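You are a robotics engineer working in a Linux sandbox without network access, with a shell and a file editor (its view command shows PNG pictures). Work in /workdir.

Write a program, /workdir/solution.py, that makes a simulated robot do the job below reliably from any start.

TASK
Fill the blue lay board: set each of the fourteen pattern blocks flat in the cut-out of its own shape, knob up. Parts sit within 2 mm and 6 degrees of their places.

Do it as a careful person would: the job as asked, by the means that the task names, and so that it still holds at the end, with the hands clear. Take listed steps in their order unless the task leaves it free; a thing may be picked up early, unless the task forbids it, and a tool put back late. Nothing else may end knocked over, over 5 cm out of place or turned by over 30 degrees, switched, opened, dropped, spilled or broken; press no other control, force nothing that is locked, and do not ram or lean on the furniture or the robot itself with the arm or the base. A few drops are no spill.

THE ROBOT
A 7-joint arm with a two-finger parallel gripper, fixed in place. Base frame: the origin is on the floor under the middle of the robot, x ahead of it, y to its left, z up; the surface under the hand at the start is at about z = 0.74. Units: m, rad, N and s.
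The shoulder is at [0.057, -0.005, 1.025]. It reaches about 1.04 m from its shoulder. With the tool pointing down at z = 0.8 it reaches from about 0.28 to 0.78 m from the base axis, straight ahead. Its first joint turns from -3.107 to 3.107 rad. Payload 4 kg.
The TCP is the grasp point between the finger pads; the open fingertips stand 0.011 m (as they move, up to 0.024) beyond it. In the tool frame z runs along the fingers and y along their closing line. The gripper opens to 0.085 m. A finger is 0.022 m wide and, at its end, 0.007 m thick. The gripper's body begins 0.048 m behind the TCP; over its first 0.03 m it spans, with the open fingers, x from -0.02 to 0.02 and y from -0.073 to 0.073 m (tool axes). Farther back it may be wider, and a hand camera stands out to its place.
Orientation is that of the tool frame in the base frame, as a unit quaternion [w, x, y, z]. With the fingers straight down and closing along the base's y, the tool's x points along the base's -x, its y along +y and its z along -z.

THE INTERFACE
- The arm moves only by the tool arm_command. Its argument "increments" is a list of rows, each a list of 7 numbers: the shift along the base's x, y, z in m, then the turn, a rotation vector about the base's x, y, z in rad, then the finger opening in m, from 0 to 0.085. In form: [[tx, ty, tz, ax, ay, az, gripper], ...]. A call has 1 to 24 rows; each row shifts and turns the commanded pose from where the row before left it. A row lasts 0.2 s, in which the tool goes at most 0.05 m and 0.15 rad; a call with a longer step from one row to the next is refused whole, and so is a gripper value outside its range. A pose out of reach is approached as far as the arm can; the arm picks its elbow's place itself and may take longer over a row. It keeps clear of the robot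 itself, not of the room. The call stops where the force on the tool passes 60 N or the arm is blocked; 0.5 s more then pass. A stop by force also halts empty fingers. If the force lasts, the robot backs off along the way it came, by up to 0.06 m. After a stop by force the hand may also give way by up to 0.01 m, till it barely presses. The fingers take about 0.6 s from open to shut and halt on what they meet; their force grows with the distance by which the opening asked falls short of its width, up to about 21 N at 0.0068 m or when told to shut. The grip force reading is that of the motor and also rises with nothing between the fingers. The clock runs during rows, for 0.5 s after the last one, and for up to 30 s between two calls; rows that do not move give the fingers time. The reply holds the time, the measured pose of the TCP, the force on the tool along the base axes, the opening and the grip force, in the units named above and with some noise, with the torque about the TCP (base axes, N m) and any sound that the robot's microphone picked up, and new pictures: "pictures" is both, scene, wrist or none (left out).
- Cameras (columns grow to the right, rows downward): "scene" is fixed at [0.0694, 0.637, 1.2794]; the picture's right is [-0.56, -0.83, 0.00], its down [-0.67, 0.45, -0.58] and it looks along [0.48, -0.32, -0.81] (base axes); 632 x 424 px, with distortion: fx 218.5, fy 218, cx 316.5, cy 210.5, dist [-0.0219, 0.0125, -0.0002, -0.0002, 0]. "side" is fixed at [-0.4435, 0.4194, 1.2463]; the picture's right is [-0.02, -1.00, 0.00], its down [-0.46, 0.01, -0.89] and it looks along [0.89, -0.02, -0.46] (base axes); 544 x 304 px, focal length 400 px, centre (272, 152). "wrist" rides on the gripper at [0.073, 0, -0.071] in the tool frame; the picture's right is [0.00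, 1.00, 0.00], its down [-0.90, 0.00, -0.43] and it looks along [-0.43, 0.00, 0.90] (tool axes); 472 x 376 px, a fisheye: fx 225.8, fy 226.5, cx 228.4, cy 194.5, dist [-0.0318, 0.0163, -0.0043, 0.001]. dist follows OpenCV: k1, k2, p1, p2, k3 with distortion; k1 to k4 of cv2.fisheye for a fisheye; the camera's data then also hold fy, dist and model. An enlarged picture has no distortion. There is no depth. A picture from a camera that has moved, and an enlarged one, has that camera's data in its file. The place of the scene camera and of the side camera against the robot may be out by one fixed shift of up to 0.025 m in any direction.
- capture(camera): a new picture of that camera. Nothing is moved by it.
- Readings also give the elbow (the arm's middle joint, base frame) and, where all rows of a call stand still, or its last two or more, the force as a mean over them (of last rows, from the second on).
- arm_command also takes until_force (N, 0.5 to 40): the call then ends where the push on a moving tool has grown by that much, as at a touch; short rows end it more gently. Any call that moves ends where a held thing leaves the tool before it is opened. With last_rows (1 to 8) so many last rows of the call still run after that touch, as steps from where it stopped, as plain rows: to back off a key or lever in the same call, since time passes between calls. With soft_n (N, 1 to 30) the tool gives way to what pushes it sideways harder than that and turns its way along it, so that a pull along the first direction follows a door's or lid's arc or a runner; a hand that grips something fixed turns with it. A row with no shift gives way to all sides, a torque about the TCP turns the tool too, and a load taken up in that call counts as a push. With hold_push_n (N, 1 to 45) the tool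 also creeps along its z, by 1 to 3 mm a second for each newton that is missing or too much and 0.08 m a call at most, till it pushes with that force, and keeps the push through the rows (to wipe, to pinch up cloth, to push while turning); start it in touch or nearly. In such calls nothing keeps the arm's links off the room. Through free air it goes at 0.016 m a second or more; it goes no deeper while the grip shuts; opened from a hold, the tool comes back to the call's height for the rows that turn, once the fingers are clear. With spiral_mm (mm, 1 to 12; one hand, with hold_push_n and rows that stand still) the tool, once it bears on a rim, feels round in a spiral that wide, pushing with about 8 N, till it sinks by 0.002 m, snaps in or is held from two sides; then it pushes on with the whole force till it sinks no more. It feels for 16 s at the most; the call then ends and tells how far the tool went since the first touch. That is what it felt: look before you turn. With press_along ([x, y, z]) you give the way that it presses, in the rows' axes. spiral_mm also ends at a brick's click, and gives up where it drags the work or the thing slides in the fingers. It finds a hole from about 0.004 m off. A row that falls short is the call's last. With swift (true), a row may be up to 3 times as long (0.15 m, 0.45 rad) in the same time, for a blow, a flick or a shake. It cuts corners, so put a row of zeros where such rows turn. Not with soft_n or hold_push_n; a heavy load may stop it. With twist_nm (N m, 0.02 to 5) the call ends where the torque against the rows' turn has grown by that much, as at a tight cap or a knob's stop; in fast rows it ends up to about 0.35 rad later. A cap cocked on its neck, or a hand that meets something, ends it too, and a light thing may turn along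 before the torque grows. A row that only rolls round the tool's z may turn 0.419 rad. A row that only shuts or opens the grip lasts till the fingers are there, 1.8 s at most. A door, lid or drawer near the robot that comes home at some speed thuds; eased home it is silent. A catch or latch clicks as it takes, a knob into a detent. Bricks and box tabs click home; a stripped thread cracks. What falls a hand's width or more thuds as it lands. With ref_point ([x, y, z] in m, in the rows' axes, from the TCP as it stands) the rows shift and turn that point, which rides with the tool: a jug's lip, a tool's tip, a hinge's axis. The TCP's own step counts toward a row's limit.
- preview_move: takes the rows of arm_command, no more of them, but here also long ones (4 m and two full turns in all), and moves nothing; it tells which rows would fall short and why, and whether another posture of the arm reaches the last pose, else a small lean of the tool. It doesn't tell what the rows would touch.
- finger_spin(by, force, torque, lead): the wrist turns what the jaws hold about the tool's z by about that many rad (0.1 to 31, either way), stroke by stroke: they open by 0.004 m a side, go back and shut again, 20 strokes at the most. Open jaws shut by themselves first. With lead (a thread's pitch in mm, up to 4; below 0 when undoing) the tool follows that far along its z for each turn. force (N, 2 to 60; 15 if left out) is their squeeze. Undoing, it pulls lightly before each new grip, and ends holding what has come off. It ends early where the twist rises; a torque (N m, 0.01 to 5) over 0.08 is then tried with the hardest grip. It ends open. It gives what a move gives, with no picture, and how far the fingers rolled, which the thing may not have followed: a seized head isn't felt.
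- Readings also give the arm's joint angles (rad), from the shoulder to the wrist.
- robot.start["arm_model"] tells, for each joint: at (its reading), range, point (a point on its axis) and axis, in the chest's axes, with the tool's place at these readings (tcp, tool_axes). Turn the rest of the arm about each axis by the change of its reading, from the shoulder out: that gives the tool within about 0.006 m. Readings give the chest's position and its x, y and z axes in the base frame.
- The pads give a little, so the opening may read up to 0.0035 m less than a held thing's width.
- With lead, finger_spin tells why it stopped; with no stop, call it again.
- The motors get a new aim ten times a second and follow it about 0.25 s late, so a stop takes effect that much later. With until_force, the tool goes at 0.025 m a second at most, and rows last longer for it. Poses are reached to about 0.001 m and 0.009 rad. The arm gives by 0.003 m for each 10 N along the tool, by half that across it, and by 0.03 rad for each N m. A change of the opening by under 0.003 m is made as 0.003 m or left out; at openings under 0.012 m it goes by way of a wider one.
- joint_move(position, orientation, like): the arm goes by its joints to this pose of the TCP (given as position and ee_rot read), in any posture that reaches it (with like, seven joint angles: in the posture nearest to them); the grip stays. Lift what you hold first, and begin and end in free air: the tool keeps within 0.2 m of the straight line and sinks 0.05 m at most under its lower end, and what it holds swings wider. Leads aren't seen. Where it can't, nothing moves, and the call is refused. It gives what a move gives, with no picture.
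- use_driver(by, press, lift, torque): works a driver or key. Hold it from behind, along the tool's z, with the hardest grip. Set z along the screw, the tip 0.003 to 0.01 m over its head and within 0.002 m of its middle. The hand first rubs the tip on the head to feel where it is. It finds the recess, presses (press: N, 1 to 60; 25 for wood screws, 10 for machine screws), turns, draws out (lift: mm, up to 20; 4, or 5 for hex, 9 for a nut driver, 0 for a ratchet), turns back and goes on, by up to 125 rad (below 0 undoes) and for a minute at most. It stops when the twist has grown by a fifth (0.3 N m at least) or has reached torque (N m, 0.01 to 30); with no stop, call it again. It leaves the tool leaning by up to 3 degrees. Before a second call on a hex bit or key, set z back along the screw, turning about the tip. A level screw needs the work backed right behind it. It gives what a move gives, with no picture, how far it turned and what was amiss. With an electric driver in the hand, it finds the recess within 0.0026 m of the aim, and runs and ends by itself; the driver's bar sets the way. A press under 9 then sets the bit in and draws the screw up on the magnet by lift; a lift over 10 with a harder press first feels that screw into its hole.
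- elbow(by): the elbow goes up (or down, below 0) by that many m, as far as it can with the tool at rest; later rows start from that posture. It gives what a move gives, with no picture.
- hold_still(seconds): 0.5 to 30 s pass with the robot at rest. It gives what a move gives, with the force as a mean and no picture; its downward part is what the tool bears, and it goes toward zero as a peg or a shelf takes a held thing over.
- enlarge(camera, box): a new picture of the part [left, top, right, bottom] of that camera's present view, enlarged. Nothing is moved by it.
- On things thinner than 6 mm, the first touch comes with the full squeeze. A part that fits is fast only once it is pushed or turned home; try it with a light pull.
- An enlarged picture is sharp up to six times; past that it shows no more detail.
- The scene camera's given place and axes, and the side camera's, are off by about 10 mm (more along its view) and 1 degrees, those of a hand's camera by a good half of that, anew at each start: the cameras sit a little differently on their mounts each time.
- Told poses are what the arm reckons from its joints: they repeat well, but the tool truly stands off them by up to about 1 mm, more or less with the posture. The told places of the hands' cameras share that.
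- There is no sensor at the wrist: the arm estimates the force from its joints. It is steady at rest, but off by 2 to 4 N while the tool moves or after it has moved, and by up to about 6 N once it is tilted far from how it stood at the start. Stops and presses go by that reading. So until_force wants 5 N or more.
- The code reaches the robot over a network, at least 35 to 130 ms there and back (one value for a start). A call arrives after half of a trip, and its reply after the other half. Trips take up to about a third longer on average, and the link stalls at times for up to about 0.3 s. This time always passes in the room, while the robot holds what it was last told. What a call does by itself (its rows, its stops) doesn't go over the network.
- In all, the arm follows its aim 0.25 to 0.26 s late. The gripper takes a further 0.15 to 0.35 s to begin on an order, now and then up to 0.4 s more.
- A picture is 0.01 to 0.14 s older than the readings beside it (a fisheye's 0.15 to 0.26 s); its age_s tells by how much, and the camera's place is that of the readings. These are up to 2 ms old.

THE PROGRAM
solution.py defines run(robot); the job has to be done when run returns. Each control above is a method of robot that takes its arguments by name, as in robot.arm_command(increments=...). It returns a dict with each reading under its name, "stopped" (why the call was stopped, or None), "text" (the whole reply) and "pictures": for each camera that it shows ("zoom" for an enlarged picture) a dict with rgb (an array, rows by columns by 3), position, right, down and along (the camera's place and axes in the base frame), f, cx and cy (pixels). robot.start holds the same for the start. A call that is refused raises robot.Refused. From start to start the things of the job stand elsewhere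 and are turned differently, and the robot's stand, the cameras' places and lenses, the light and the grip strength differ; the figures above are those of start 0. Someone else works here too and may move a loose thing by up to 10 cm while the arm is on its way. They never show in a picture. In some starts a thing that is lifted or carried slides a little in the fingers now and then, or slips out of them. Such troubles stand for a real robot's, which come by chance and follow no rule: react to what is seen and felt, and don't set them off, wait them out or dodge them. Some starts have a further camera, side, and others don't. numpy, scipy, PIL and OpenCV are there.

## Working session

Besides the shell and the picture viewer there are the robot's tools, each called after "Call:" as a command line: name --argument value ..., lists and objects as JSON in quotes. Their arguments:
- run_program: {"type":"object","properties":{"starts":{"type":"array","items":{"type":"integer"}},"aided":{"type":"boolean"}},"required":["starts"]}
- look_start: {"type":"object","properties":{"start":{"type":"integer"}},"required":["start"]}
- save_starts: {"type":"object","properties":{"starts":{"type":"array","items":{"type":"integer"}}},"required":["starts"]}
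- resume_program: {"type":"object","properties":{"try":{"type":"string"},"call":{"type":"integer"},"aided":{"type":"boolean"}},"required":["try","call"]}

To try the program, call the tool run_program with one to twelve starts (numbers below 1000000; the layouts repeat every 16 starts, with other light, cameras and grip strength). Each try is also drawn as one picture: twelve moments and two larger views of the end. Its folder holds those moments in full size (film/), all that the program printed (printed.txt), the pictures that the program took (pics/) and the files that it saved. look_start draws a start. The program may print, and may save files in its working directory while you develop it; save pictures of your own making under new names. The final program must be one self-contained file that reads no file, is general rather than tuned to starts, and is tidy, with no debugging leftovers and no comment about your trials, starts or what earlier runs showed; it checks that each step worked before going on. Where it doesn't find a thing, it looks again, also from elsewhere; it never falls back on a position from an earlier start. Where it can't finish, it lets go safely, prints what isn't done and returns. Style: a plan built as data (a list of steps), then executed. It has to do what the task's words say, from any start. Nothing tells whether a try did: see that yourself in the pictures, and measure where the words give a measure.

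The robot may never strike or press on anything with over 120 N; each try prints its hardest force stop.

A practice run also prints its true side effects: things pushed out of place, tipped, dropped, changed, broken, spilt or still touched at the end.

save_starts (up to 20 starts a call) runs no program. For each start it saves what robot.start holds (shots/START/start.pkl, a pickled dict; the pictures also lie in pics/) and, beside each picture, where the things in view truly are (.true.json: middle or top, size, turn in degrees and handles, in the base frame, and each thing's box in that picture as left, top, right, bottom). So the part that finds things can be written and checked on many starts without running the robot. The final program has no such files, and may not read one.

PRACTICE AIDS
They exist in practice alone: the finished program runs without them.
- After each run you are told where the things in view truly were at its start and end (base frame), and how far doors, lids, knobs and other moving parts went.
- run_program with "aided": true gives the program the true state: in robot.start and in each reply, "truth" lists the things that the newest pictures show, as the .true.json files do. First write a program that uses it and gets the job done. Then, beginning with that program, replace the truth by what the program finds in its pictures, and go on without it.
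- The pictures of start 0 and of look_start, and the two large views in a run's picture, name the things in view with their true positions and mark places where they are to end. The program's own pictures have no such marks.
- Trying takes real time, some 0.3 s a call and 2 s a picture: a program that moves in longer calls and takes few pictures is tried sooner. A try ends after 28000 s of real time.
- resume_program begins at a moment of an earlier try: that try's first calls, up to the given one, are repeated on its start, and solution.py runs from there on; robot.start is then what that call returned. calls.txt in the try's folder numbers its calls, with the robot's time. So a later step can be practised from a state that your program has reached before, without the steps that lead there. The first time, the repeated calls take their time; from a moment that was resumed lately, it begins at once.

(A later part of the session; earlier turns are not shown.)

```bash
cd /workdir && sed -n 1,300p src/g_job.py
```

```text
# ---------------------------------------------------------------- the job

LOOK_Z = 0.855          # TCP height for a close look
SURVEY_Z = 0.930        # and for one over the bench
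OPEN = 0.085
APPROACH_OPENING = 0.028
RELEASE_OPENING = 0.022
HOVER = 0.002           # of a block's underside over the board, for lining up
TOUCH = 8.0             # N
TOPPLED_HEIGHT = 0.022  # of a narrow block that lies on its side
MAX_FAILURES = 8        # with one block
YAWS = np.arange(24) * np.pi / 12
LEANS = np.radians([0, -10, 10, -15, 15, -20, 20, -25, 25, -30, 30, 35, 40, 45])
BOARD_SLACK = np.array([0.0015, 0.0015, 0.0007, 0.003, 0.003, 0.006])
FLUSH = np.array([0.002, 0.002, 0.0001, 0.001, 0.001, 0.05])


def trace(*words):
    pass


def touching_pose(point, depth, yaw, lean):
    """The tool, its axis through a point, with a corner of its fingertips `depth` below that point."""
    reach = (depth - FINGER_HALF_WIDTH * abs(np.sin(lean))) / np.cos(lean)
    return tool_pose(point, yaw, lean) @ frame((0, 0, reach - FINGERTIP))


def grasp_pose(block, yaw, lean):
    """The tool on the knob, the fingertips just clear of the block's top."""
    return block.pose @ touching_pose((*block.cutout.knob, 0.013), 0.0105, yaw - heading(block.pose), lean)


def backed_off(block, pose, distance):
    """A pose shifted along the block's knob."""
    return frame(distance * block.pose[:3, 2]) @ pose


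def askew_planes(place):
    """Planes in which a block may lie that rests on an edge or on other blocks."""
    tilts = np.vstack([(0, 0), ring(0.21, 6), ring(0.42, 12), ring(0.63, 16)])
    return [frame((*place, LYING_Z + height), turn((*lean, 0)))
            for height in np.arange(0.004, 0.045, 0.008) for lean in tilts]


class Job:
    """What is known of the scene, and the steps that plans are made of."""

    def __init__(self, robot):
        self.robot, self.arm = robot, Arm(robot)
        self.cutouts, self.tiles = [], []
        self.board = None           # the board's frame when it was read
        self.moved = np.eye(4)      # how it has moved since
        self.nearby = np.eye(4)     # the same, as last seen round the cut-out at hand
        self.litter = []            # places of loose things on the bench
        self.spots = []             # those of them that are still to be visited
        self.hints = []             # places where a block was left or lost
        self.balked = []            # grasps in which the fingers met something
        self.toppled = None         # the place of a block that lies on its side
        self.block = None           # the block being dealt with
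        self.grasp = None           # how it is to be taken
        self.hold = None            # its pose in the tool frame while it is held
        self.searches = 0           # since the last block was found
        self.inspected = False

    @property
    def missing(self):
        return [cutout for cutout in self.cutouts if cutout.rest is None]

    @property
    def filled(self):
        return [cutout for cutout in self.cutouts if cutout.rest is not None]

    @property
    def wanted(self):
        return [cutout for cutout in self.missing if cutout.failures < MAX_FAILURES]

    @property
    def holding(self):
        return len(self.arm.load) > 0 and self.arm.width > KNOB_RADIUS

    def on_board(self, place, margin=0.0):
        local = carry(np.linalg.inv(self.moved @ self.board), at_height(place[:2], BOARD_Z))
        return np.all(np.abs(local[:2]) < BOARD_HALF + margin)

    # ----- looking

    def look_at(self, points, z):
        """Take the camera, with the TCP at height z, to where it sees the points well."""
        arm, middle = self.arm, points.mean(axis=0)
        options = []
        for yaw in YAWS:
            pose = tool_pose((*middle[:2], z), yaw)
            camera = arm.camera(pose)
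            ahead = 0.15 * (camera[2, 3] - middle[2]) * np.array([np.cos(yaw), np.sin(yaw)])
            pose[:2, 3] += middle[:2] - ahead - camera[:2, 3]
            pose = arm.within_bounds(pose)
            camera = arm.camera(pose)
            pixels = arm.lens.project(points, camera)
            hidden = ~arm.lens.shows(pixels, 5) | (pixels[:, 1] > arm.lens.centre[1] + 45)
            roll = arm.roll_at(pose)
            cost = 3 * hidden.mean() + 6 * np.linalg.norm(camera[:2, 3] - middle[:2]) \
                + 0.1 * abs(roll - arm.roll) + max(abs(roll) - 2.3, 0)
            options.append((cost, [pose]))
        poses = arm.first_reachable(by_cost(options))
        if poses is None:
            raise Trouble("a place is out of the camera's reach")
        arm.rise()
        arm.travel(poses[0])

    def find_board(self):
        """Find the board, and with it the bench and the wall, in any camera."""
        arm = self.arm
        self.searches += 1
        if arm.bench is None:
            arm.bench = next((bench for bench in map(spot_board, self.wide_views()) if bench is not None), None)
        if arm.bench is None:
            raise Trouble("the board is nowhere to be seen")

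    def wide_views(self):
        """The first pictures, then new ones with the arm swung round its base."""
        pictures = self.robot.start["pictures"]
        yield from (View(pictures[camera]) for camera in ("wrist", "scene", "side") if camera in pictures)
        arm = self.arm
        for bearing in np.radians([0, 45, 90, -45, -90]):
            arm.travel(tool_pose((0.42 * np.cos(bearing), 0.42 * np.sin(bearing), 1.05), bearing))
            yield arm.picture()
            yield View(self.robot.capture(camera="scene")["pictures"]["scene"])

    def stations(self):
        """Tool poses that show the whole board from several sides."""
        arm = self.arm
        facing = heading(arm.bench) + np.pi / 2 + 0.2 * (self.searches - 1)
        poses = []
        for quarter, place in ((0, (0, -0.045, 0.27)), (1, (0.06, 0.05, 0.31)), (2, (0.05, 0.045, 0.27)),
                               (3, (-0.06, -0.07, 0.31)), (2, (-0.07, 0, 0.30))):
            pose = tool_pose((0, 0, 0), facing + quarter * np.pi / 2)
            pose[:3, 3] = carry(arm.bench, place) - arm.camera(pose)[:3, 3]
            pose = arm.within_bounds(pose)
            roll = arm.roll_at(pose)
            pose[:3, :3] = turn((0, 0, np.clip(roll, -2.6, 2.6) - roll)) @ pose[:3, :3]
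            poses.append(arm.within_bounds(pose))
        return sorted(poses, key=lambda pose: abs(arm.roll_at(pose) - np.sign(arm.roll) * np.pi))

    def read_board(self):
        """Trace the cut-outs, and learn from them how the hand camera is mounted."""
        arm, board = self.arm, self.arm.bench
        views, overview, details = [], None, []
        for pose in self.stations():
            if not arm.route([pose]):
                continue
            arm.travel(pose)
            if not views:
                seen = spot_board(arm.picture())
                board = board if seen is None else seen
            view = arm.close_up(carry(board, rectangle(BOARD_HALF + 0.005)))
            outlines = find_cutouts(view)
            trace("overview", len(outlines))
            if len(outlines) >= 8:
                views.append(view)
            if len(outlines) == BLOCK_COUNT and overview is None:
                overview = view
                details = [arm.close_up(at_height(outline.points + 0.008 * outline.normals, BOARD_Z))
                           for outline in outlines]
        if len(views) < 3 or overview is None:
            raise Trouble("the board could not be read")
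        mount, error = calibrate(views)
        trace("mount", mount[:3, 3] * 1e3, Rotation.from_matrix(mount[:3, :3]).as_rotvec() * 1e3, error)
        for view in details:
            view.pose = view.told @ np.linalg.inv(overview.told) @ overview.pose
        outlines = [sharpen(outline, details) for outline in find_cutouts(overview)]
        if error > 0.5 or len(outlines) != BLOCK_COUNT:
            raise Trouble("the views of the board disagree")
        seen = spot_board(overview)
        self.board = board if seen is None else seen
        trace("bench", self.board[:2, 3], heading(self.board), arm.bench[:2, 3], heading(arm.bench))
        if np.abs(carry(np.linalg.inv(arm.bench) @ self.board, rectangle(BOARD_HALF))[:, :2]
                  - rectangle(BOARD_HALF)).max() < 0.06:
            arm.bench = self.board
        arm.mount, arm.tint, self.searches = mount, np.median([view.tint for view in views], axis=0), 0
        self.cutouts, self.tiles = [Cutout(outline) for outline in outlines], tiles(outlines)

    def follow_board(self):
        """Look whether the board still lies where it did, and follow it if not."""
        arm, corners = self.arm, carry(self.board, rectangle(BOARD_HALF))
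        arm.opening = OPEN
        self.look_at(carry(self.moved, corners), SURVEY_Z + 0.03)
        seen = spot_board(arm.picture())
        if seen is None:
            return
        moved = seen @ np.linalg.inv(self.board)
        trace("follow", moved[:2, 3], np.abs(carry(moved, corners) - carry(self.moved, corners)).max())
        if np.abs(carry(moved, corners) - carry(self.moved, corners)).max() > 0.003:
            self.nearby = moved
            self.fit_board(arm.close_up(carry(moved, corners)), [], (0.005, 0.003, 0.001), 4 * BOARD_SLACK)
            board = self.nearby @ self.board
            self.moved = flat(board[:2, 3], BOARD_Z, heading(board)) @ np.linalg.inv(self.board)

    def survey(self):
        """Look over the whole bench for loose blocks, each time from other places."""
        arm = self.arm
        self.searches += 1
        arm.opening = OPEN
        side = np.sign(carry(np.linalg.inv(arm.bench), arm.pose[:3, 3])[0]) or 1
        seated = [(cutout, self.moved @ cutout.rest) for cutout in self.filled]
        whole, part = [], []
        for along in side * np.linspace(0.42, -0.42, 4 + min(self.searches, 4)):
            self.look_at(carry(arm.bench, rectangle((0.1, 0.2)) + (along, 0)), SURVEY_Z)
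            rim = Outline(rectangle((0.18, BENCH_HALF[1])) + (along, 0), 0.04).points
            view = arm.close_up(carry(raised(arm.bench, LYING_Z - BOARD_Z), rim))
            more_whole, more_part = find_loose(view, arm.bench, self.moved @ self.board, seated)
            whole, part = whole + more_whole, part + more_part
        self.litter = spread_out(by_cost(part), 0.065, kept=spread_out(by_cost(whole), 0.04))
        facing = heading(arm.bench) + np.pi / 2
        self.spots = sorted(spread_out(self.litter + self.hints, 0.03), key=lambda spot: (
            not self.on_board(spot, 0.01), not arm.allows(tool_pose((*spot, LYING_Z + FINGERTIP), facing))))
        self.hints = []
        trace("spots", len(self.spots), np.round(self.spots, 3).tolist())

    def identify(self, spot):
        """Find shape, pose and knob of the block at a spot."""
        arm, self.block = self.arm, None
        self.spots = [other for other in self.spots if other is not spot]
        far = arm.reach_excess(tool_pose((*spot, LOOK_Z), 0)) > 0.03
        arm.opening = OPEN if far else APPROACH_OPENING
        level = BOARD_Z + THICKNESS if self.on_board(spot) else LYING_Z
        points = at_height(spot + ring(0.075), level)
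        self.look_at(points, LOOK_Z)
        view = arm.close_up(points)
        for cutout in self.filled:
            seam = np.round(view.project(carry(self.moved @ cutout.rest, cutout.seam))).astype(np.int32)
            cv2.polylines(view.covered, [seam], True, 1, 7)
        block = self.loose_block(view, [flat(spot, level)], ANYHOW if self.on_board(spot, 0.02) else LYING)
        if block is None or block.score < 0.85:
            block = self.loose_block(view, askew_planes(spot) + [flat(spot, level)], ANYHOW)
        trace("identify", spot, *(() if block is None else (self.cutouts.index(block.cutout), round(block.score, 2), block.pose[:3, 3], round(np.degrees(tilt(block.pose)), 1))))
        if block is None or block.score < 0.7:
            root = find_toppled(view, spot, level + TOPPLED_HEIGHT / 2)
            self.toppled = None if root is None else root[:2, 3]
            raise Trouble("no block where one was expected" if root is None else "a block lies on its side")
        knob = find_knob(view, block)
        if knob is None:
            raise Trouble("a block shows no knob")
        self.block, block.cutout.knob, self.searches = block, knob, 0

    def loose_block(self, view, planes, slack):
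        """The best match of a wanted shape that is not a block in its cut-out."""
        for block in match_block(view, planes, self.wanted, slack):
            if all(np.linalg.norm((self.moved @ cutout.rest - block.pose)[:3, 3]) > 0.005 for cutout in self.filled):
                return block
        return None

    def fit_board(self, view, blocks, reaches=(0.003, 0.001, 0.0005), slack=BOARD_SLACK):
        """Bring `nearby` up to date from empty rims and from the blocks that are in."""
        edges = [block.edge for block in blocks]
        over_blocks = view.mask(edges + [edge - (0, 0, THICKNESS) for edge in edges])
        over_rims = over_blocks | view.mask(carry(self.nearby @ cutout.rest, cutout.edge) for cutout in self.filled)
        curves = []
        for cutout in self.cutouts:
            if cutout.rest is None:
                points, normals = at_height(cutout.rim, BOARD_Z), cutout.rim_normals
                hidden, finder = over_rims, find_rim
            else:
                points, normals = carry(cutout.rest, cutout.seam[::2]), cutout.seam_normals[::2] @ cutout.rest[:2, :2].T
                hidden, finder = over_blocks, find_seam
            free = view.sees(carry(self.nearby, points), hidden)
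            if free.sum() >= 8:
                curves.append((points[free], normals[free], finder))
        if sum(len(points) for points, _, _ in curves) < 40:
            trace("  board hidden")
            return
        origin = frame(np.vstack([points for points, _, _ in curves]).mean(axis=0))
        curves = [(points - origin[:3, 3], normals, finder) for points, normals, finder in curves]
        pose, seen = fit_curves(view, self.nearby @ origin, curves, slack, reaches)
        trace("  board", int(seen.sum()), len(seen), (pose[:3, 3] - origin[:3, 3]) * 1e3, Rotation.from_matrix(pose[:3, :3]).as_rotvec() * 1e3)
        if seen.sum() > max(30, 0.35 * len(seen)):
            self.nearby = pose @ np.linalg.inv(origin)
        elif len(seen) > 120:
            raise Trouble("the board is not where it was")

    # ----- taking a block

    def awkwardness(self, pose):
        """A cost for open fingers that come near the board or a knob, and for a wrist near its stop."""
        knobs = [carry(self.moved @ cutout.rest, (*cutout.knob, KNOB_HEIGHT)) for cutout in self.filled]
        knobs = carry(np.linalg.inv(pose), np.reshape(knobs, (-1, 3)))
        on_knob = np.all(np.c_[np.abs(knobs[:, :2]), knobs[:, 2]] < (0.019, 0.036, FINGERTIP + 0.003), axis=1).any()
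        tips = carry(pose, finger_slices(APPROACH_OPENING + 0.008)[:, 0].reshape(-1, 3))
        on_board = any(tip[2] < BOARD_Z + 0.001 and self.on_board(tip, 0.002) for tip in tips)
        balked = sum(np.linalg.norm(pose[:3, 3] - other[:3, 3]) < 0.01 and abs(pose[:3, 1] @ other[:3, 1]) > 0.85
                     for other in self.balked)
        return 5 * on_knob + 5 * on_board + 2 * balked + 3 * max(abs(self.arm.roll_at(pose)) - 2.2, 0)

    def ways_to_seat(self):
        """Grasps along the knob, best first, each with the poses that lead to the cut-out."""
        arm, block = self.arm, self.block
        options = []
        for yaw in YAWS:
            grasp = grasp_pose(block, yaw, 0.0)
```

```bash
cd /workdir && sed -n 300,580p src/g_job.py; cat rec.py lg.py tp.py
```

```text
            grasp = grasp_pose(block, yaw, 0.0)
            hold = np.linalg.inv(grasp) @ block.pose
            goal = self.moved @ block.cutout.seat @ np.linalg.inv(hold)
            if arm.allows(grasp) and arm.allows(goal):
                rolling = abs(arm.roll_at(grasp) - arm.roll) + abs(arm.roll_at(goal) - arm.roll_at(grasp))
                in_view = np.mean(carry(hold, block.cutout.seam)[:, 0] > FINGER_HALF_WIDTH)
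                cost = self.awkwardness(grasp) + self.awkwardness(goal) + 0.1 * rolling - 2.5 * np.sqrt(in_view)
                options.append((cost, [backed_off(block, grasp, 0.05), grasp, raised(goal, 0.04), goal]))
        return by_cost(options)

    def free_places(self, here, radius):
        """The three best places on the bench, free and in easy reach, for a thing that is now `here`."""
        arm, options = self.arm, []
        others = [place for place in self.litter if np.linalg.norm(place - here) > 0.03]
        for along in np.arange(-0.48, 0.49, 0.03):
            for across in np.arange(-0.12, 0.07, 0.03):
                place = carry(arm.bench, (along, across))[:2]
                if 0.40 < np.linalg.norm(place - arm.shoulder[:2]) < 0.62 and not self.on_board(place, radius + 0.02):
                    gap = min((np.linalg.norm(place - other) for other in others), default=1) - radius
                    options.append((30 * max(0.075 - gap, 0) + np.linalg.norm(place - here), place))
        return by_cost(options)[:3]

    def free_poses(self):
        """Poses for the block at such places, best first."""
        here, yaw = self.block.pose[:2, 3], heading(self.block.pose)
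        return [flat(place, LYING_Z, yaw + self.arm.swing(here, place) + more)
                for place in self.free_places(here, self.block.cutout.radius) for more in (0, 0.8, -0.8, 1.6, -1.6)]

    def ways_to_fetch(self):
        """Grasps with a leaning hand, best first, each with the poses that lead to a free place."""
        arm, block = self.arm, self.block
        options, rests = [], self.free_poses()
        for lean in LEANS:
            for yaw in YAWS:
                grasp = grasp_pose(block, yaw, lean)
                if arm.allows(grasp) and arm.allows(backed_off(block, grasp, 0.05)):
                    cost = abs(lean) + 0.2 * self.awkwardness(grasp) + 3 * max(arm.excess(grasp), -0.03)
                    options.append((cost, grasp))
        for grasp in by_cost(options):
            goals = [rest @ np.linalg.inv(block.pose) @ grasp for rest in rests]
            for goal in islice(filter(arm.allows, goals), 1):
                yield [backed_off(block, grasp, 0.05), grasp, raised(goal, 0.05), goal]

    def bring_near(self):
        """Choose the grasp; a block in an awkward place is first moved to a free one."""
        way = self.arm.first_reachable(self.ways_to_seat())
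        if way is None:
            way = self.arm.first_reachable(self.ways_to_fetch())
            if way is None:
                raise Trouble("a block is out of reach")
            trace("fetch", np.degrees(tilt(way[1])), way[1][:3, 3], way[3][:3, 3])
            self.grasp = way[1]
            self.pick()
            self.set_down(way[3] @ self.hold)
            self.identify(self.block.pose[:2, 3])
            way = self.arm.first_reachable(self.ways_to_seat())
        if way is None:
            raise Trouble("a block is out of reach")
        self.grasp = way[1]

    def pick(self):
        """Look once more from close by, then take the block by its knob and lift it."""
        arm, block, cutout = self.arm, self.block, self.block.cutout
        arm.opening = APPROACH_OPENING
        arm.travel(arm.aloft(backed_off(block, self.grasp, 0.05)))
        view = arm.close_up(carry(block.pose, ring(cutout.radius + 0.012)))
        grasp = self.grasp
        if view.sees(block.edge).mean() > 0.4:
            seen = fit_block(view, cutout, block.pose, LYING if block.pose[2, 3] < LYING_Z + 0.002 else IN_HAND)
            trace("pre-grasp", round(seen.score, 2), (seen.pose[:3, 3] - block.pose[:3, 3]) * 1e3)
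            if seen.score < 0.7:
                raise Trouble("a block was moved")
            grasp = frame(carry(seen.pose, cutout.knob) - carry(block.pose, cutout.knob)) @ grasp
            block.pose = seen.pose
        if arm.shift(backed_off(block, grasp, 0.022), until_force=12) or arm.shift(grasp, 0.005, until_force=10):
            self.balked.append(grasp)
            raise Trouble("the fingers met something on their way down")
        self.close_on_knob(block.pose[:2, 3])
        self.note_hold(block.pose)
        arm.rise()

    def close_on_knob(self, place):
        self.arm.grip(0.0)
        trace("grip", self.arm.width)
        if not 0.009 < self.arm.width < 0.016:
            raise Trouble("the fingers did not close on a knob")
        self.litter = [other for other in self.litter if np.linalg.norm(other - place) > 0.03]

    def note_hold(self, pose):
        self.hold = np.linalg.inv(self.arm.pose) @ pose
        self.arm.load = carry(self.hold, at_height(self.block.cutout.edge[::8], -THICKNESS))

    def pose_for(self, goal):
        """The tool pose that brings the held block to a goal."""
        return goal @ np.linalg.inv(self.hold)

    def set_down(self, goal):
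        """Carry the block to a pose on the bench and leave it there."""
        arm = self.arm
        arm.travel(arm.aloft(self.pose_for(goal)))
        arm.shift(self.pose_for(raised(goal, -0.001)), 0.005, until_force=TOUCH)
        self.block.pose = arm.pose @ self.hold
        self.let_go()
        self.litter.append(self.block.pose[:2, 3])

    def let_go(self):
        arm = self.arm
        self.hold, arm.load = None, np.zeros((0, 3))
        for _ in range(3):
            arm.grip(max(RELEASE_OPENING, arm.width + 0.008) if arm.width < 0.07 else OPEN)
            if arm.width > arm.opening - 0.004:
                break
        arm.rise()

    def ways_to_right(self, root):
        """Series of poses that take a toppled block's knob leaning back and set it down leaning forward."""
        arm = self.arm
        goals = [touching_pose((*place, BENCH_Z), 0, yaw, np.radians(50))
                 for place in self.free_places(root[:2, 3], 0.05) for yaw in YAWS]
        goals = by_cost((abs(arm.roll_at(goal)) + 20 * max(arm.excess(goal), -0.08), goal)
                        for goal in goals if arm.allows(raised(goal, 0.005)))
        for lean in np.radians([-15, 0]):
            point = carry(root, (0.003 + FINGER_HALF_WIDTH / np.cos(lean), 0))
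            grasp = touching_pose(point, TOPPLED_HEIGHT, heading(root) + np.pi, lean)
            above = grasp @ frame((0, 0, -0.055))
            if arm.allows(raised(grasp, 0.005)) and arm.allows(above):
                yield from ([above, grasp, raised(goal, 0.07), goal] for goal in goals[:30:3])

    def set_upright(self):
        """Take a block that lies on its side to the bench, and tip it back onto its base there."""
        arm, place, self.toppled = self.arm, self.toppled, None
        level = TOPPLED_HEIGHT + (BOARD_Z - RECESS if self.on_board(place) else BENCH_Z)
        points = at_height(place + ring(0.05), level)
        arm.opening = RELEASE_OPENING
        self.look_at(points, LOOK_Z)
        root = find_toppled(arm.close_up(points), place, level)
        way = None if root is None else arm.first_reachable(self.ways_to_right(root))
        if way is None:
            raise Trouble("a block on its side cannot be taken")
        above, grasp, over, goal = way
        trace("right", np.degrees(tilt(grasp)), grasp[:3, 3], goal[:3, 3])
        arm.travel(above)
        if arm.shift(grasp @ frame((0, 0, -0.012)), 0.005, until_force=TOUCH):
            raise Trouble("the fingers met something on their way down")
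        arm.shift(grasp @ frame((0, 0, 0.002)), 0.002, until_force=TOUCH)
        self.close_on_knob(place)
        arm.load = at_height(rectangle((0.025, 0.05)), FINGERTIP + 0.008)
        arm.rise()
        arm.travel(arm.aloft(over))
        arm.shift(goal, 0.004, until_force=TOUCH)
        self.let_go()
        self.litter.append(goal[:2, 3])

    # ----- seating it

    def bring_over(self):
        self.nearby = self.moved
        self.arm.travel(self.arm.aloft(self.pose_for(self.moved @ self.block.cutout.seat)))

    def measure(self):
        """The held block's pose and that of its seat, from one picture."""
        arm, cutout = self.arm, self.block.cutout
        guess = arm.pose @ self.hold
        view = arm.close_up(np.vstack([carry(guess, 1.2 * cutout.edge), carry(self.nearby @ cutout.seat, ring(0.055))]))
        block = fit_block(view, cutout, guess, IN_HAND)
        if block.score < 0.85:  # it may have slid in the fingers
            trace("  weak", round(block.score, 2))
            planes = [arm.pose @ frame((0, 0, sink), turn((0, pitch, 0))) @ self.hold
                      for sink in (-0.004, 0, 0.004, 0.008) for pitch in np.arange(-3, 4) * 0.13]
            others = match_block(view, planes, [cutout], ANYHOW, np.arange(-9, 10) * np.pi / 36, 0.02)
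            block = max([block] + [other for other in others if self.fits_hand(other)], key=lambda block: block.score)
        if block.score < 0.6:
            raise Trouble("a block is no longer in the hand as it was")
        self.note_hold(block.pose)
        self.fit_board(view, [block])
        seat = self.nearby @ cutout.seat
        rel = np.linalg.inv(seat) @ block.pose
        trace("  held", round(block.score, 2), rel[:3, 3] * 1e3, np.degrees(Rotation.from_matrix(rel[:3, :3]).as_rotvec()), "misfit %.2f" % (cutout.misfit(block.pose, seat) * 1e3), "knob", carry(self.hold, cutout.knob) * 1e3, "tilt %.1f" % np.degrees(tilt(self.hold)))
        return block.pose, seat

    def fits_hand(self, block):
        """Whether a block's knob would be between the fingers."""
        middle = carry(np.linalg.inv(self.arm.pose) @ block.pose, (*block.cutout.knob, KNOB_HEIGHT / 2))
        return np.all(np.abs(middle - (0, 0, 0.02)) < (0.015, 0.004, 0.015))

    def insert(self):
        """Line the block up just over its cut-out and lower it in; again if it catches on the rim."""
        arm, cutout = self.arm, self.block.cutout
        pose, seat = self.measure()
        for tolerance in np.linspace(0.0012, 0.0022, 6):
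            for _ in range(4):
                goal = self.pose_for(raised(seat, RECESS + HOVER))
                if arm.wall_excess(goal) > 0 or arm.shift(goal, 0.005, until_force=12):
                    raise Trouble("something is in the way over a cut-out")
                pose, seat = self.measure()
                if cutout.misfit(pose, seat) < PLAY:
                    break
            stopped = arm.shift(self.pose_for(raised(seat, -0.001)), 0.002, until_force=TOUCH)
            trace("lowered", stopped)
            pose, seat = self.measure()
            if cutout.proud(pose, seat) < tolerance:
                return
            trace("on rim")
            arm.shift(raised(arm.pose, RECESS + HOVER), 0.005)
        raise Trouble("a block does not go into its cut-out")

    def judge(self, view, cutout):
        """Whether a picture shows a block lying flat in its cut-out; notes just where."""
        cutout.rest = None
        block = fit_block(view, cutout, self.nearby @ cutout.seat, IN_HAND * (1, 1, 2, 3, 3, 1))
        self.fit_board(view, [block])
        seat = self.nearby @ cutout.seat
        trace("judge", self.cutouts.index(cutout), round(block.score, 2), "misfit %.2f proud %.2f" % (cutout.misfit(block.pose, seat) * 1e3, cutout.proud(block.pose, seat) * 1e3))
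        if block.score > 0.7 and cutout.misfit(block.pose, seat) < 0.002 and cutout.proud(block.pose, seat) < 0.002:
            rest = np.linalg.inv(self.nearby) @ fit_block(view, cutout, seat, FLUSH, (0.0015, 0.0005)).pose
            cutout.rest = flat(rest[:2, 3], SEATED_Z, heading(rest))
        return cutout.rest is not None

    def check(self):
        """See that the block stayed in when the fingers left it."""
        cutout = self.block.cutout
        self.inspected = False
        view = self.arm.close_up(carry(self.nearby @ cutout.seat, ring(max(cutout.radius + 0.015, 0.06))))
        if not self.judge(view, cutout):
            self.block.pose = self.nearby @ cutout.seat
            raise Trouble("a block does not lie flat in its cut-out")
        self.block = None

    def inspect(self):
        """Look at every block on the board once more."""
        self.searches += 1
        self.arm.opening = APPROACH_OPENING
        for numbers, points in self.tiles:
            self.nearby = self.moved
            self.look_at(carry(self.moved, points), LOOK_Z + 0.01)
            view = self.arm.close_up(carry(self.moved, points))
            for cutout in (self.cutouts[number] for number in numbers):
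                if cutout.rest is not None and not self.judge(view, cutout):
                    cutout.failures += 1
                    self.hints.append((self.moved @ cutout.seat)[:2, 3])
        self.inspected = True

    # ----- when a step fails

    def put_aside(self):
        """Put a block that is still held on a free part of the bench."""
        arm = self.arm
        if self.holding and self.block is not None:
            arm.rise()
            goals = [self.pose_for(rest) for rest in self.free_poses()]
            way = arm.first_reachable([arm.aloft(goal), goal] for goal in goals if arm.allows(goal))
            if way is None:
                raise Trouble("there is no way to a free place")
            self.set_down(way[1] @ self.hold)

    def put_down(self):
        """Lower a block that is still held onto whatever is under it."""
        arm = self.arm
        if self.holding:
            height = carry(arm.pose, arm.load)[:, 2].min() - BENCH_Z
            arm.shift(raised(arm.pose, -height), 0.005, until_force=TOUCH)

    def start_over(self):
        """Get the hand empty and aloft; the bench is then searched afresh."""
        arm, block, self.block = self.arm, self.block, None
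        if block is not None:
            block.cutout.failures += 1
            self.hints.append((block.pose if self.hold is None else arm.pose @ self.hold)[:2, 3])
            self.spots = []
        if arm.opening < RELEASE_OPENING:
            self.let_go()
        arm.rise()

    def park(self):
        arm = self.arm
        arm.rise()
        arm.opening = OPEN
        pose = arm.within_bounds(raised(arm.pose, max(SURVEY_Z + 0.03 - arm.pose[2, 3], 0)))
        arm.travel(pose)
"""Replay logged runs with the code that made them and record every vision case."""
import sys,pickle,copy,inspect,io,contextlib,os
os.environ['OMP_NUM_THREADS']='1'
from lg import *
import sol_old as S
class End(BaseException): pass
def one(run):
    start,calls=load(run); pos=[0]; cases=[]
    class Refused(Exception): pass
    class R:
        def __getattr__(self,name):
            def call(**kw):
                if pos[0]>=len(calls) or calls[pos[0]][0]!=name: raise End
                r=calls[pos[0]][2]; pos[0]+=1
                if isinstance(r,str): raise Refused(r)
                if name=='preview_move': return {r['text'] and ('would fall short' if 'would fall short' in r else 'ok'):1}
                r=dict(r)
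                if r['pictures']: r['pictures']={k:pic(calls,pos[0]) for k in r['pictures']}
                return r
            return call
    r=R(); r.start=start; r.Refused=Refused
    job=[None]; J=S.Job
    class Job(J):
        def __init__(s,robot): J.__init__(s,robot); job[0]=s
    def ctx(view):
        a=job[0].arm
        return dict(call=pos[0],mount=a.mount,tint=a.tint,covered=np.packbits(view.covered>0))
    def cut(c): return dict(c.__dict__)
    fb,mb,ft=S.fit_block,S.match_block,S.find_toppled
    def fit_block(view,cutout,pose,slack,*a):
        b=fb(view,cutout,pose,slack,*a); who=inspect.stack()[1].function
        if who in('pick','measure','judge') and not a: cases.append(dict(ctx(view),kind=who,cut=cut(cutout),pose=pose.copy(),slack=slack,score=b.score,out=b.pose.copy()))
        return b
    def match_block(view,planes,cutouts,slack,*a):
        bs=mb(view,planes,cutouts,slack,*a)
        if not a and len(planes)==1: cases.append(dict(ctx(view),kind='identify',cuts=[cut(c) for c in cutouts],planes=planes,slack=slack,score=bs[0].score,out=bs[0].pose.copy(),which=cutouts.index(bs[0].cutout)))
        return bs
    def find_toppled(view,place,level):
        p=ft(view,place,level); cases.append(dict(ctx(view),kind='toppled',cuts=[cut(c) for c in job[0].wanted],place=place,level=level,out=p)); return p
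    S.Job,S.fit_block,S.match_block,S.find_toppled=Job,fit_block,match_block,find_toppled
    try:
        with contextlib.redirect_stdout(io.StringIO()): S.run(r)
    except End: pass
    finally: S.Job,S.fit_block,S.match_block,S.find_toppled=J,fb,mb,ft
    pickle.dump(dict(cases=cases,cutouts=[cut(c) for c in job[0].cutouts],mount=job[0].arm.mount,tint=job[0].arm.tint,board=job[0].board),open(f'/tmp/cases/{run}.pkl','wb'))
    return run,pos[0],len(calls),len(cases)
if __name__=='__main__':
    from multiprocessing import Pool
    with Pool(2) as p:
        for x in p.imap(one,sys.argv[1:]): print(x,flush=True)
import pickle, cv2, numpy as np
def load(run):
    start, calls = pickle.load(open(f'runs/{run}/log.pkl','rb'))
    return start, calls
def pic(calls, i):
    """picture dict of call number i (1-based, as in out.txt)"""
    r = calls[i-1][2]
    p = dict(next(iter(r['pictures'].values())))
    p['rgb'] = cv2.imdecode(p['rgb'], cv2.IMREAD_UNCHANGED)
    return p
def bgr(calls,i): return pic(calls,i)['rgb'][...,::-1].copy()
import sys,re
from lg import *
import sol
from sol import *
def context(run):
    s,c=load(run)
    L=open(f'runs/{run}/out.txt').read().split('\n')
    ml=[l for l in L if ' mount ' in l][0]
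    nums=[float(v) for v in re.findall(r'-?\d+\.?\d*(?:e-?\d+)?',ml.split('mount')[1])]
    ov=[int(l.split()[0]) for l in L if ' overview ' in l]
    class R: start=s
    arm=Arm(R); arm.mount=nudge(np.array(nums[:6])*1e-3); arm.tint=np.median([tint_of_grey(pic(c,i)['rgb']) for i in ov],axis=0)
    def view(i):
        j=i-1
        while isinstance(c[j][2],str) or 'position' not in c[j][2]: j-=1
        arm.note(c[j][2]); return arm.view(pic(c,i))
    return c,L,view
if __name__=='__main__':
    ims=[]
    for run,ids in (('010_start0',(460,533,854,1008)),('010_start13',(496,861))):
        c,L,view=context(run)
        for i in ids:
            rgb=cv2.GaussianBlur(view(i).rgb,(0,0),1.2)
            r,g,b,t=channels(rgb)
            ratio=(r-g)/np.maximum(r-b,1)
            im=cv2.applyColorMap(np.clip(ratio*255/0.8,0,255).astype(np.uint8),cv2.COLORMAP_TURBO)
            im[(r-b)<0.1*t]=0
            ims.append(im)
    h=max(i.shape[0] for i in ims); w=max(i.shape[1] for i in ims)
    ims=[np.pad(i,((0,h-i.shape[0]),(0,w-i.shape[1]),(0,0))) for i in ims]
    out=np.vstack([np.hstack(ims[:3]),np.hstack(ims[3:6])])
    bar=cv2.applyColorMap(np.tile(np.linspace(0,255,out.shape[1]).astype(np.uint8),(24,1)),cv2.COLORMAP_TURBO)
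    for k in range(8): cv2.putText(bar,'|%.1f'%(k/10),(int(k/8*out.shape[1]),18),0,0.6,(255,255,255),2)
    cv2.imwrite('/tmp/a.png',np.vstack([out,bar]))
```

```bash
cd /workdir && ls -la /tmp/cases; nproc; ls runs | tail -30; cat dbg.py; cat dbg_top.py; cat hue.py; cat sheet.py
```

```text
total 48904
drwxr-xr-x 2 agent agent    4096 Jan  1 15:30 .
drwxrwxrwt 6 root  root     4096 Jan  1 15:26 ..
-rw-r--r-- 1 agent agent 3502278 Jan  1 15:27 020_start1025.pkl
-rw-r--r-- 1 agent agent 3672303 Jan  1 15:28 020_start2003.pkl
-rw-r--r-- 1 agent agent 3702815 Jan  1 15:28 020_start2004.pkl
-rw-r--r-- 1 agent agent 3387548 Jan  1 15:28 027_start1035.pkl
-rw-r--r-- 1 agent agent 3331297 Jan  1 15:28 027_start1057.pkl
-rw-r--r-- 1 agent agent 3899894 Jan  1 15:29 027_start1058.pkl
-rw-r--r-- 1 agent agent 3445700 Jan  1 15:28 027_start3046.pkl
-rw-r--r-- 1 agent agent 3672650 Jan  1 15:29 027_start3052.pkl
-rw-r--r-- 1 agent agent 3560868 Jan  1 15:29 027_start3061.pkl
-rw-r--r-- 1 agent agent 3557460 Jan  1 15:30 027_start3066.pkl
-rw-r--r-- 1 agent agent 3617080 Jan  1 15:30 027_start3118.pkl
-rw-r--r-- 1 agent agent 3444829 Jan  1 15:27 030_start4012.pkl
-rw-r--r-- 1 agent agent 3387654 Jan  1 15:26 030_start4017.pkl
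-rw-r--r-- 1 agent agent 3843908 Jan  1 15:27 030_start4021.pkl
2
020_start1025
020_start2003
020_start2004
027_start1035
027_start1057
027_start1058
027_start3046
027_start3052
027_start3061
027_start3066
027_start3118
028_start4003
028_start4004
028_start4006
028_start4007
028_start4008
028_start4009
028_start4010
028_start4011
029_start4012
029_start4013
029_start4014
029_start4015
029_start4016
029_start4017
029_start4018
029_start4021
030_start4012
030_start4017
030_start4021


# ---- development logging (not part of the final program)
import pickle as _pickle, traceback as _tb, time as _time
np.set_printoptions(precision=2, suppress=True, linewidth=200)
_run = run
_out = None
_calls = []
def trace(*words):
    print("%3d" % len(_calls), *[np.round(w, 4).tolist() if isinstance(w, np.ndarray) and np.abs(w).max() < 1.0 and words[0] in ("identify", "fetch", "bench") else w for w in words], file=_out, flush=True)
class _Spy:
    def __init__(self, robot):
        self._r = robot; self.start = robot.start; self.Refused = robot.Refused
    def __getattr__(self, name):
        def call(**kw):
            try:
                r = getattr(self._r, name)(**kw)
            except self._r.Refused as e:
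                _calls.append((name, kw, "refused " + str(e))); trace("REFUSED", name, str(e)[:200]); raise
            _calls.append((name, kw, {k: v for k, v in r.items() if k != "pictures"} | {"pictures": {c: dict(p, rgb=cv2.imencode(".png", p["rgb"])[1]) for c, p in r.get("pictures", {}).items()}}))
            if r.get("stopped") and "until_force" not in kw: trace("STOPPED", r["stopped"])
            extra = [k for k in r if "sound" in k or "heard" in k]
            if extra: trace("SOUND", {k: r[k] for k in extra})
            return r
        return call
def run(robot):
    global _out
    _out = open("out.txt", "w"); t0 = _time.time()
    try:
        _run(_Spy(robot))
    except Exception:
        _tb.print_exc(file=_out); _tb.print_exc()
    finally:
        _pickle.dump((robot.start, _calls), open("log.pkl", "wb")); trace("real s", round(_time.time() - t0), "cpu", round(_time.process_time())); _out.close()


# ---- development logging (not part of the final program)
import pickle as _pickle, traceback as _tb, time as _time
np.set_printoptions(precision=2, suppress=True, linewidth=200)
_run = run
_out = None
_calls = []
def trace(*words):
    print("%3d" % len(_calls), *[np.round(w, 4).tolist() if isinstance(w, np.ndarray) and np.abs(w).max() < 1.0 and words[0] in ("identify", "fetch", "bench") else w for w in words], file=_out, flush=True)
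class _Spy:
    def __init__(self, robot):
        self._r = robot; self.start = robot.start; self.Refused = robot.Refused
    def __getattr__(self, name):
        def call(**kw):
            try:
                r = getattr(self._r, name)(**kw)
            except self._r.Refused as e:
                _calls.append((name, kw, "refused " + str(e))); trace("REFUSED", name, str(e)[:200]); raise
            _calls.append((name, kw, {k: v for k, v in r.items() if k != "pictures"} | {"pictures": {c: dict(p, rgb=cv2.imencode(".png", p["rgb"])[1]) for c, p in r.get("pictures", {}).items()}}))
            if r.get("stopped") and "until_force" not in kw: trace("STOPPED", r["stopped"])
            extra = [k for k in r if "sound" in k or "heard" in k]
            if extra: trace("SOUND", {k: r[k] for k in extra})
            return r
        return call
def run(robot):
    global _out
    _out = open("out.txt", "w"); t0 = _time.time()
    try:
        _run(_Spy(robot))
    except Exception:
        _tb.print_exc(file=_out); _tb.print_exc()
    finally:
        _pickle.dump((robot.start, _calls), open("log.pkl", "wb")); trace("real s", round(_time.time() - t0), "cpu", round(_time.process_time())); _out.close()

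# ---- development only: lay narrow blocks on their side, to exercise the recovery
_rng = np.random.default_rng(int(_time.time()))
_dropped = {}
_bring, _near = Job.bring_over, Job.bring_near
_due = [False]
def _report(self, word):
    r = self.robot.capture(camera="wrist")
    trace(word, [(t["name"], t["centre"], t["tilt"]) for t in r.get("truth", []) if "block" in t["name"] and np.linalg.norm(np.array(t["centre"][:2]) - self.arm.pose[:2, 3]) < 0.12 and (t["tilt"] > 1 or abs(t["centre"][2] - 0.767) > 0.001)])
def bring_near(self):
    _near(self); _due[0] = False
    arm, cutout = self.arm, self.block.cutout
    w = cv2.minAreaRect(cutout.edge.astype(np.float32))
    if min(w[1]) > 0.033 or _dropped.get(id(cutout), 0) >= 1 or self.block.pose[2, 3] > 0.75: return
    across = heading(self.block.pose) + np.radians(w[2]) + (0 if w[1][0] < w[1][1] else np.pi / 2)
    for yaw in _rng.permutation([across, across + np.pi]):
        g = grasp_pose(self.block, yaw, np.radians(-25))
        if arm.allows(g) and arm.route([backed_off(self.block, g, 0.05), g]):
            self.grasp, _due[0] = g, True
            return
def bring_over(self):
    arm, cutout = self.arm, self.block.cutout
    if not _due[0]: return _bring(self)
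    _due[0] = False
    _dropped[id(cutout)] = _dropped.get(id(cutout), 0) + 1
    for _ in range(500):
        if _rng.random() < 0.8:
            place, z = carry(self.board, _rng.uniform(-1, 1, 2) * (BOARD_HALF - 0.02))[:2], BOARD_Z
        else:
            place, z = self.free_places(self.block.pose[:2, 3], 0.05)[0], BENCH_Z
        pose = touching_pose((*place, z), 0, _rng.uniform(0, 6.3), np.radians(55))
        low = min(carry(pose, arm.load)[:, 2].min(), z)
        pose = raised(pose, z + 0.005 - low)
        knobs = [carry(c.rest, c.knob)[:2] for c in self.filled]
        if min([np.linalg.norm(k - place) for k in knobs], default=1) < 0.04: continue
        if arm.excess(pose) < 0 and arm.route([raised(pose, 0.06), pose]): break
    arm.travel(raised(pose, 0.06))
    arm.shift(pose, 0.01, until_force=8)
    load, arm.load = arm.load, np.zeros((0, 3))
    arm.grip(0.03)
    arm.shift(arm.pose @ frame((0, 0, -0.02)))
    arm.shift(raised(arm.pose, 0.06))
    arm.travel(arm.within_bounds(tool_pose((*place, 0.86), to_posture(arm.pose)[5])))
    _report(self, "DROP")
    arm.opening = 0.0
    arm.load = load
    arm.send(arm.rest(5))
Job.bring_over, Job.bring_near = bring_over, bring_near
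_up = Job.set_upright
def set_upright(self):
    _up(self); self.look_at(at_height(self.litter[-1] + ring(0.05), LYING_Z), LOOK_Z); _report(self, "RIGHTED")
Job.set_upright = set_upright

# ---- development only: shove the board once, to exercise following it
_check = Job.check
_pushed = []
def check(self):
    _check(self)
    if len(self.filled) in (3, 11) and len(self.filled) not in _pushed:
        _pushed.append(len(self.filled))
        arm = self.arm
        board = self.moved @ self.board
        for x in (0.06, -0.06, 0.0, 0.1, -0.1):
            place = carry(board, (x, -BOARD_HALF[1] - 0.02))
            if min([np.linalg.norm(place[:2] - o) for o in self.litter], default=1) > 0.075: break
        pose = touching_pose((*place[:2], BENCH_Z + 0.005), 0, heading(board), 0)
        arm.opening = 0.0
        arm.travel(raised(pose, 0.07)); arm.shift(pose, 0.01, until_force=10)
        arm.shift(frame(0.035 * board[:3, 1]) @ pose, 0.004)
        arm.shift(frame(0.02 * board[:3, 1]) @ pose, 0.004)
        arm.rise(); arm.grip(0.028)
        r = self.robot.capture(camera="scene")
        trace("PUSHED", [(t["centre"], t["yaw"]) for t in r.get("truth", []) if "board" in t["name"]])
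Job.check = check
import glob,json,cv2,numpy as np,os,pickle
from sol import *
from multiprocessing import Pool
def one(run):
    files=sorted(glob.glob(run+'/pics/*_zoom.png'),key=lambda f:int(os.path.basename(f).split('_')[0]))
    if len(files)<60: return None
    js=[json.load(open(f[:-3]+'json')) for f in files]
    ov=[f for f,j in list(zip(files,js))[:22] if j['f']<520 and j['position'][2]>1.0][:5]
    rd=lambda f:cv2.imread(f)[...,::-1].astype(np.float32)
    T=np.median([tint_of_grey(rd(f)) for f in ov],axis=0)
    W,B=[],[]
    for f,j in zip(files[22:],js[22:]):
        rgb=cv2.GaussianBlur(rd(f),(0,0),1.0)
        t=tint_of_grey(rgb); loc=rgb/t; r,g,b,tot=channels(loc)
        grey=(np.abs(g-b)<0.035*tot)&(np.abs(r-g)<0.035*tot)&(g>50)
        if grey.mean()<0.55: continue
        wood=ndimage.binary_erosion(ndimage.binary_closing((g-b>0.045*tot)&(g-b>1.3*(r-g)),iterations=2),iterations=3)
        grey=ndimage.binary_erosion(grey,iterations=4)
        r,g,b,tot=channels(rgb/T); h=(g-b)/tot
        if j['position'][2]<0.95 and wood.sum()>1500: W.append(np.c_[g[wood],h[wood],((r-g)/tot)[wood]][::20])
        B.append(np.c_[g[grey],h[grey],((r-g)/tot)[grey]][::60])
    return run,T,np.vstack(W),np.vstack(B)
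if __name__=='__main__':
    runs=sorted(glob.glob('runs/00[6-9]_*')+glob.glob('runs/017_*')+glob.glob('runs/02*_*')+glob.glob('runs/030_*'))
    with Pool(4) as p: res=[r for r in p.map(one,runs) if r]
    pickle.dump(res,open('/tmp/hue.pkl','wb'))
    bins=[30,70,100,130,170,215,256]
    for run,T,W,B in res:
        s=''
        for lo,hi in zip(bins,bins[1:]):
            w=W[(W[:,0]>=lo)&(W[:,0]<hi),1]; b=B[(B[:,0]>=lo)&(B[:,0]<hi),1]
            s+=' | %3s %3s'%('%d'%(1e3*np.percentile(w,3)) if len(w)>100 else '','%d'%(1e3*np.percentile(b,99.5)) if len(b)>300 else '')
        print(run[5:].replace('_start',' ').ljust(9),'%.2f'%(T[0]/T[2]),s)
import sys,cv2,glob,json,numpy as np,os
def sheet(files,out,cols=4,w=320,h=300):
    ims=[]
    for f in files:
        im=cv2.imread(f); s=min(w/im.shape[1],h/im.shape[0]); im=cv2.resize(im,None,fx=s,fy=s,interpolation=cv2.INTER_AREA)
        im=np.pad(im,((0,h-im.shape[0]),(0,w-im.shape[1]),(0,0))); cv2.putText(im,os.path.basename(f)[:3],(3,16),0,0.55,(0,0,255),2); ims.append(im)
    while len(ims)%cols: ims.append(np.zeros_like(ims[0]))
    cv2.imwrite(out,np.vstack([np.hstack(ims[i:i+cols]) for i in range(0,len(ims),cols)]))
if __name__=='__main__':
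    sheet([glob.glob(f'runs/{sys.argv[1]}/pics/{int(n):03d}_*.png')[0] for n in sys.argv[2:]],'/tmp/a.png')
```

```bash
cd /workdir && python3 sheet.py 030_start4021 70 72 141 375 && cp /tmp/a.png /tmp/b.png && python3 sheet.py 029_start4017 189 216 281 522 555 592 633; grep -n "pre-grasp\|TROUBLE\|identify" runs/030_start4021/out.txt | head -60
```

```text
9: 59 identify [0.5595, -0.223] 13 1.0 [0.5595, -0.2238, 0.7458] 0.0
10: 63 pre-grasp 0.99 [-0.35  0.56  0.41]
16: 72 TROUBLE insert Trouble('a block is no longer in the hand as it was')
19:108 identify [0.5633, 0.3531] 9 0.96 [0.5622, 0.3499, 0.7453] 0.0
20:112 pre-grasp 0.96 [-0.62  0.79  0.41]
31:130 identify [0.5484, -0.2105] 13 1.0 [0.5478, -0.2093, 0.7457] 0.0
32:134 pre-grasp 0.99 [-0.35 -0.32  0.58]
35:141 TROUBLE insert Trouble('a block is no longer in the hand as it was')
38:175 identify [0.546, -0.2101] 13 1.0 [0.5457, -0.2093, 0.7459] 0.0
39:179 pre-grasp 0.99 [ 0.37 -0.09 -0.25]
50:198 identify [0.5654, 0.4625] 12 1.0 [0.5657, 0.4633, 0.7467] 0.0
51:202 pre-grasp 0.99 [-0.33  0.31  0.12]
64:222 identify [0.5159, -0.3669] 10 0.93 [0.5141, -0.3641, 0.7463] 0.0
65:226 pre-grasp 0.93 [-0.34 -0.14  0.29]
78:246 identify [0.7083, -0.2584] 0 1.0 [0.7118, -0.2587, 0.7463] 0.1
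80:251 pre-grasp 1.0 [-0.   -0.14 -0.41]
82:264 identify [0.6073, -0.2687] 0 1.0 [0.6072, -0.2688, 0.7461] 0.0
83:268 pre-grasp 1.0 [ 0.22 -0.34 -0.07]
94:286 identify [0.6923, 0.3151] 2 1.0 [0.6946, 0.3139, 0.7462] 0.0
95:290 pre-grasp 1.0 [ 0.22 -0.93  0.38]
106:308 identify [0.4556, 0.3558] 4 1.0 [0.4536, 0.3561, 0.7467] 0.0
107:312 pre-grasp 1.0 [-0.12  0.26  0.06]
118:330 identify [0.4649, 0.2274] 3 0.99 [0.4625, 0.229, 0.7467] 0.1
119:334 pre-grasp 0.99 [-0.32  0.15  0.07]
130:353 identify [0.4341, -0.2512] 8 1.0 [0.4305, -0.2508, 0.7469] 0.0
131:357 pre-grasp 1.0 [ 0.72 -0.13 -0.35]
142:375 identify [0.4305, -0.4734] 1 0.85 [0.4275, -0.4734, 0.7459] 0.0
143:379 pre-grasp 0.63 [-0.13  0.15  0.18]
144:379 TROUBLE pick Trouble('a block was moved')
147:407 identify [0.4303, -0.4736] 1 0.8 [0.4275, -0.4732, 0.746] 0.3
148:411 pre-grasp 0.6 [0.02 0.15 0.71]
149:411 TROUBLE pick Trouble('a block was moved')
152:439 identify [0.4302, -0.4729] 1 0.8 [0.427, -0.4737, 0.746] 0.3
153:443 pre-grasp 0.68 [ 0.69  0.56 -0.09]
154:443 TROUBLE pick Trouble('a block was moved')
157:471 identify [0.4302, -0.4732] 1 0.81 [0.4273, -0.4734, 0.746] 0.3
158:475 pre-grasp 0.72 [-0.23  0.04  0.18]
169:494 identify [0.4033, -0.0943] 6 0.9 [0.4013, -0.0943, 0.746] 0.0
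170:498 pre-grasp 0.99 [-0.18  0.31  0.34]
181:517 identify [0.4253, 0.5144] 11 1.0 [0.4194, 0.5238, 0.7465] 0.0
182:521 pre-grasp 1.0 [-0.12  0.63  0.02]
193:540 identify [0.61, -0.4655] 7 0.99 [0.6113, -0.4662, 0.7467] 0.0
195:544 pre-grasp 0.99 [-0.51 -0.17 -0.49]
197:557 identify [0.5464, -0.3908] 7 1.0 [0.5488, -0.3901, 0.746] 0.0
198:561 pre-grasp 1.0 [-0.26  0.54  0.69]
201:567 TROUBLE bring_over Trouble('a block slipped out of the fingers')
204:596 identify [0.5644, -0.2152] 7 1.0 [0.5643, -0.2157, 0.7463] 0.0
205:600 pre-grasp 1.0 [0.08 0.68 0.28]
216:618 identify [0.556, -0.1793] 5 0.0 [0.5676, -0.1386, 0.7656] 39.4
218:618 TROUBLE identify Trouble('no block where one was expected')
219:622 identify [0.7161, 0.4527] 5 0.85 [0.7206, 0.4546, 0.7455] 0.0
221:626 pre-grasp 0.99 [-0.99 -1.39  0.69]
223:639 identify [0.5765, 0.3316] 5 1.0 [0.5776, 0.3311, 0.7464] 0.0
224:643 pre-grasp 1.0 [ 0.26 -0.09 -0.14]Traceback (most recent call last):
  File "/workdir/sheet.py", line 10, in <module>
    sheet([glob.glob(f'runs/{sys.argv[1]}/pics/{int(n):03d}_*.png')[0] for n in sys.argv[2:]],'/tmp/a.png')
           ~~~~~~~~~~~~~~~~~~~~~~~~~~~~~~~~~~~~~~~~~~~~~~~~~~~~~~~~^^^
IndexError: list index out of range
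```

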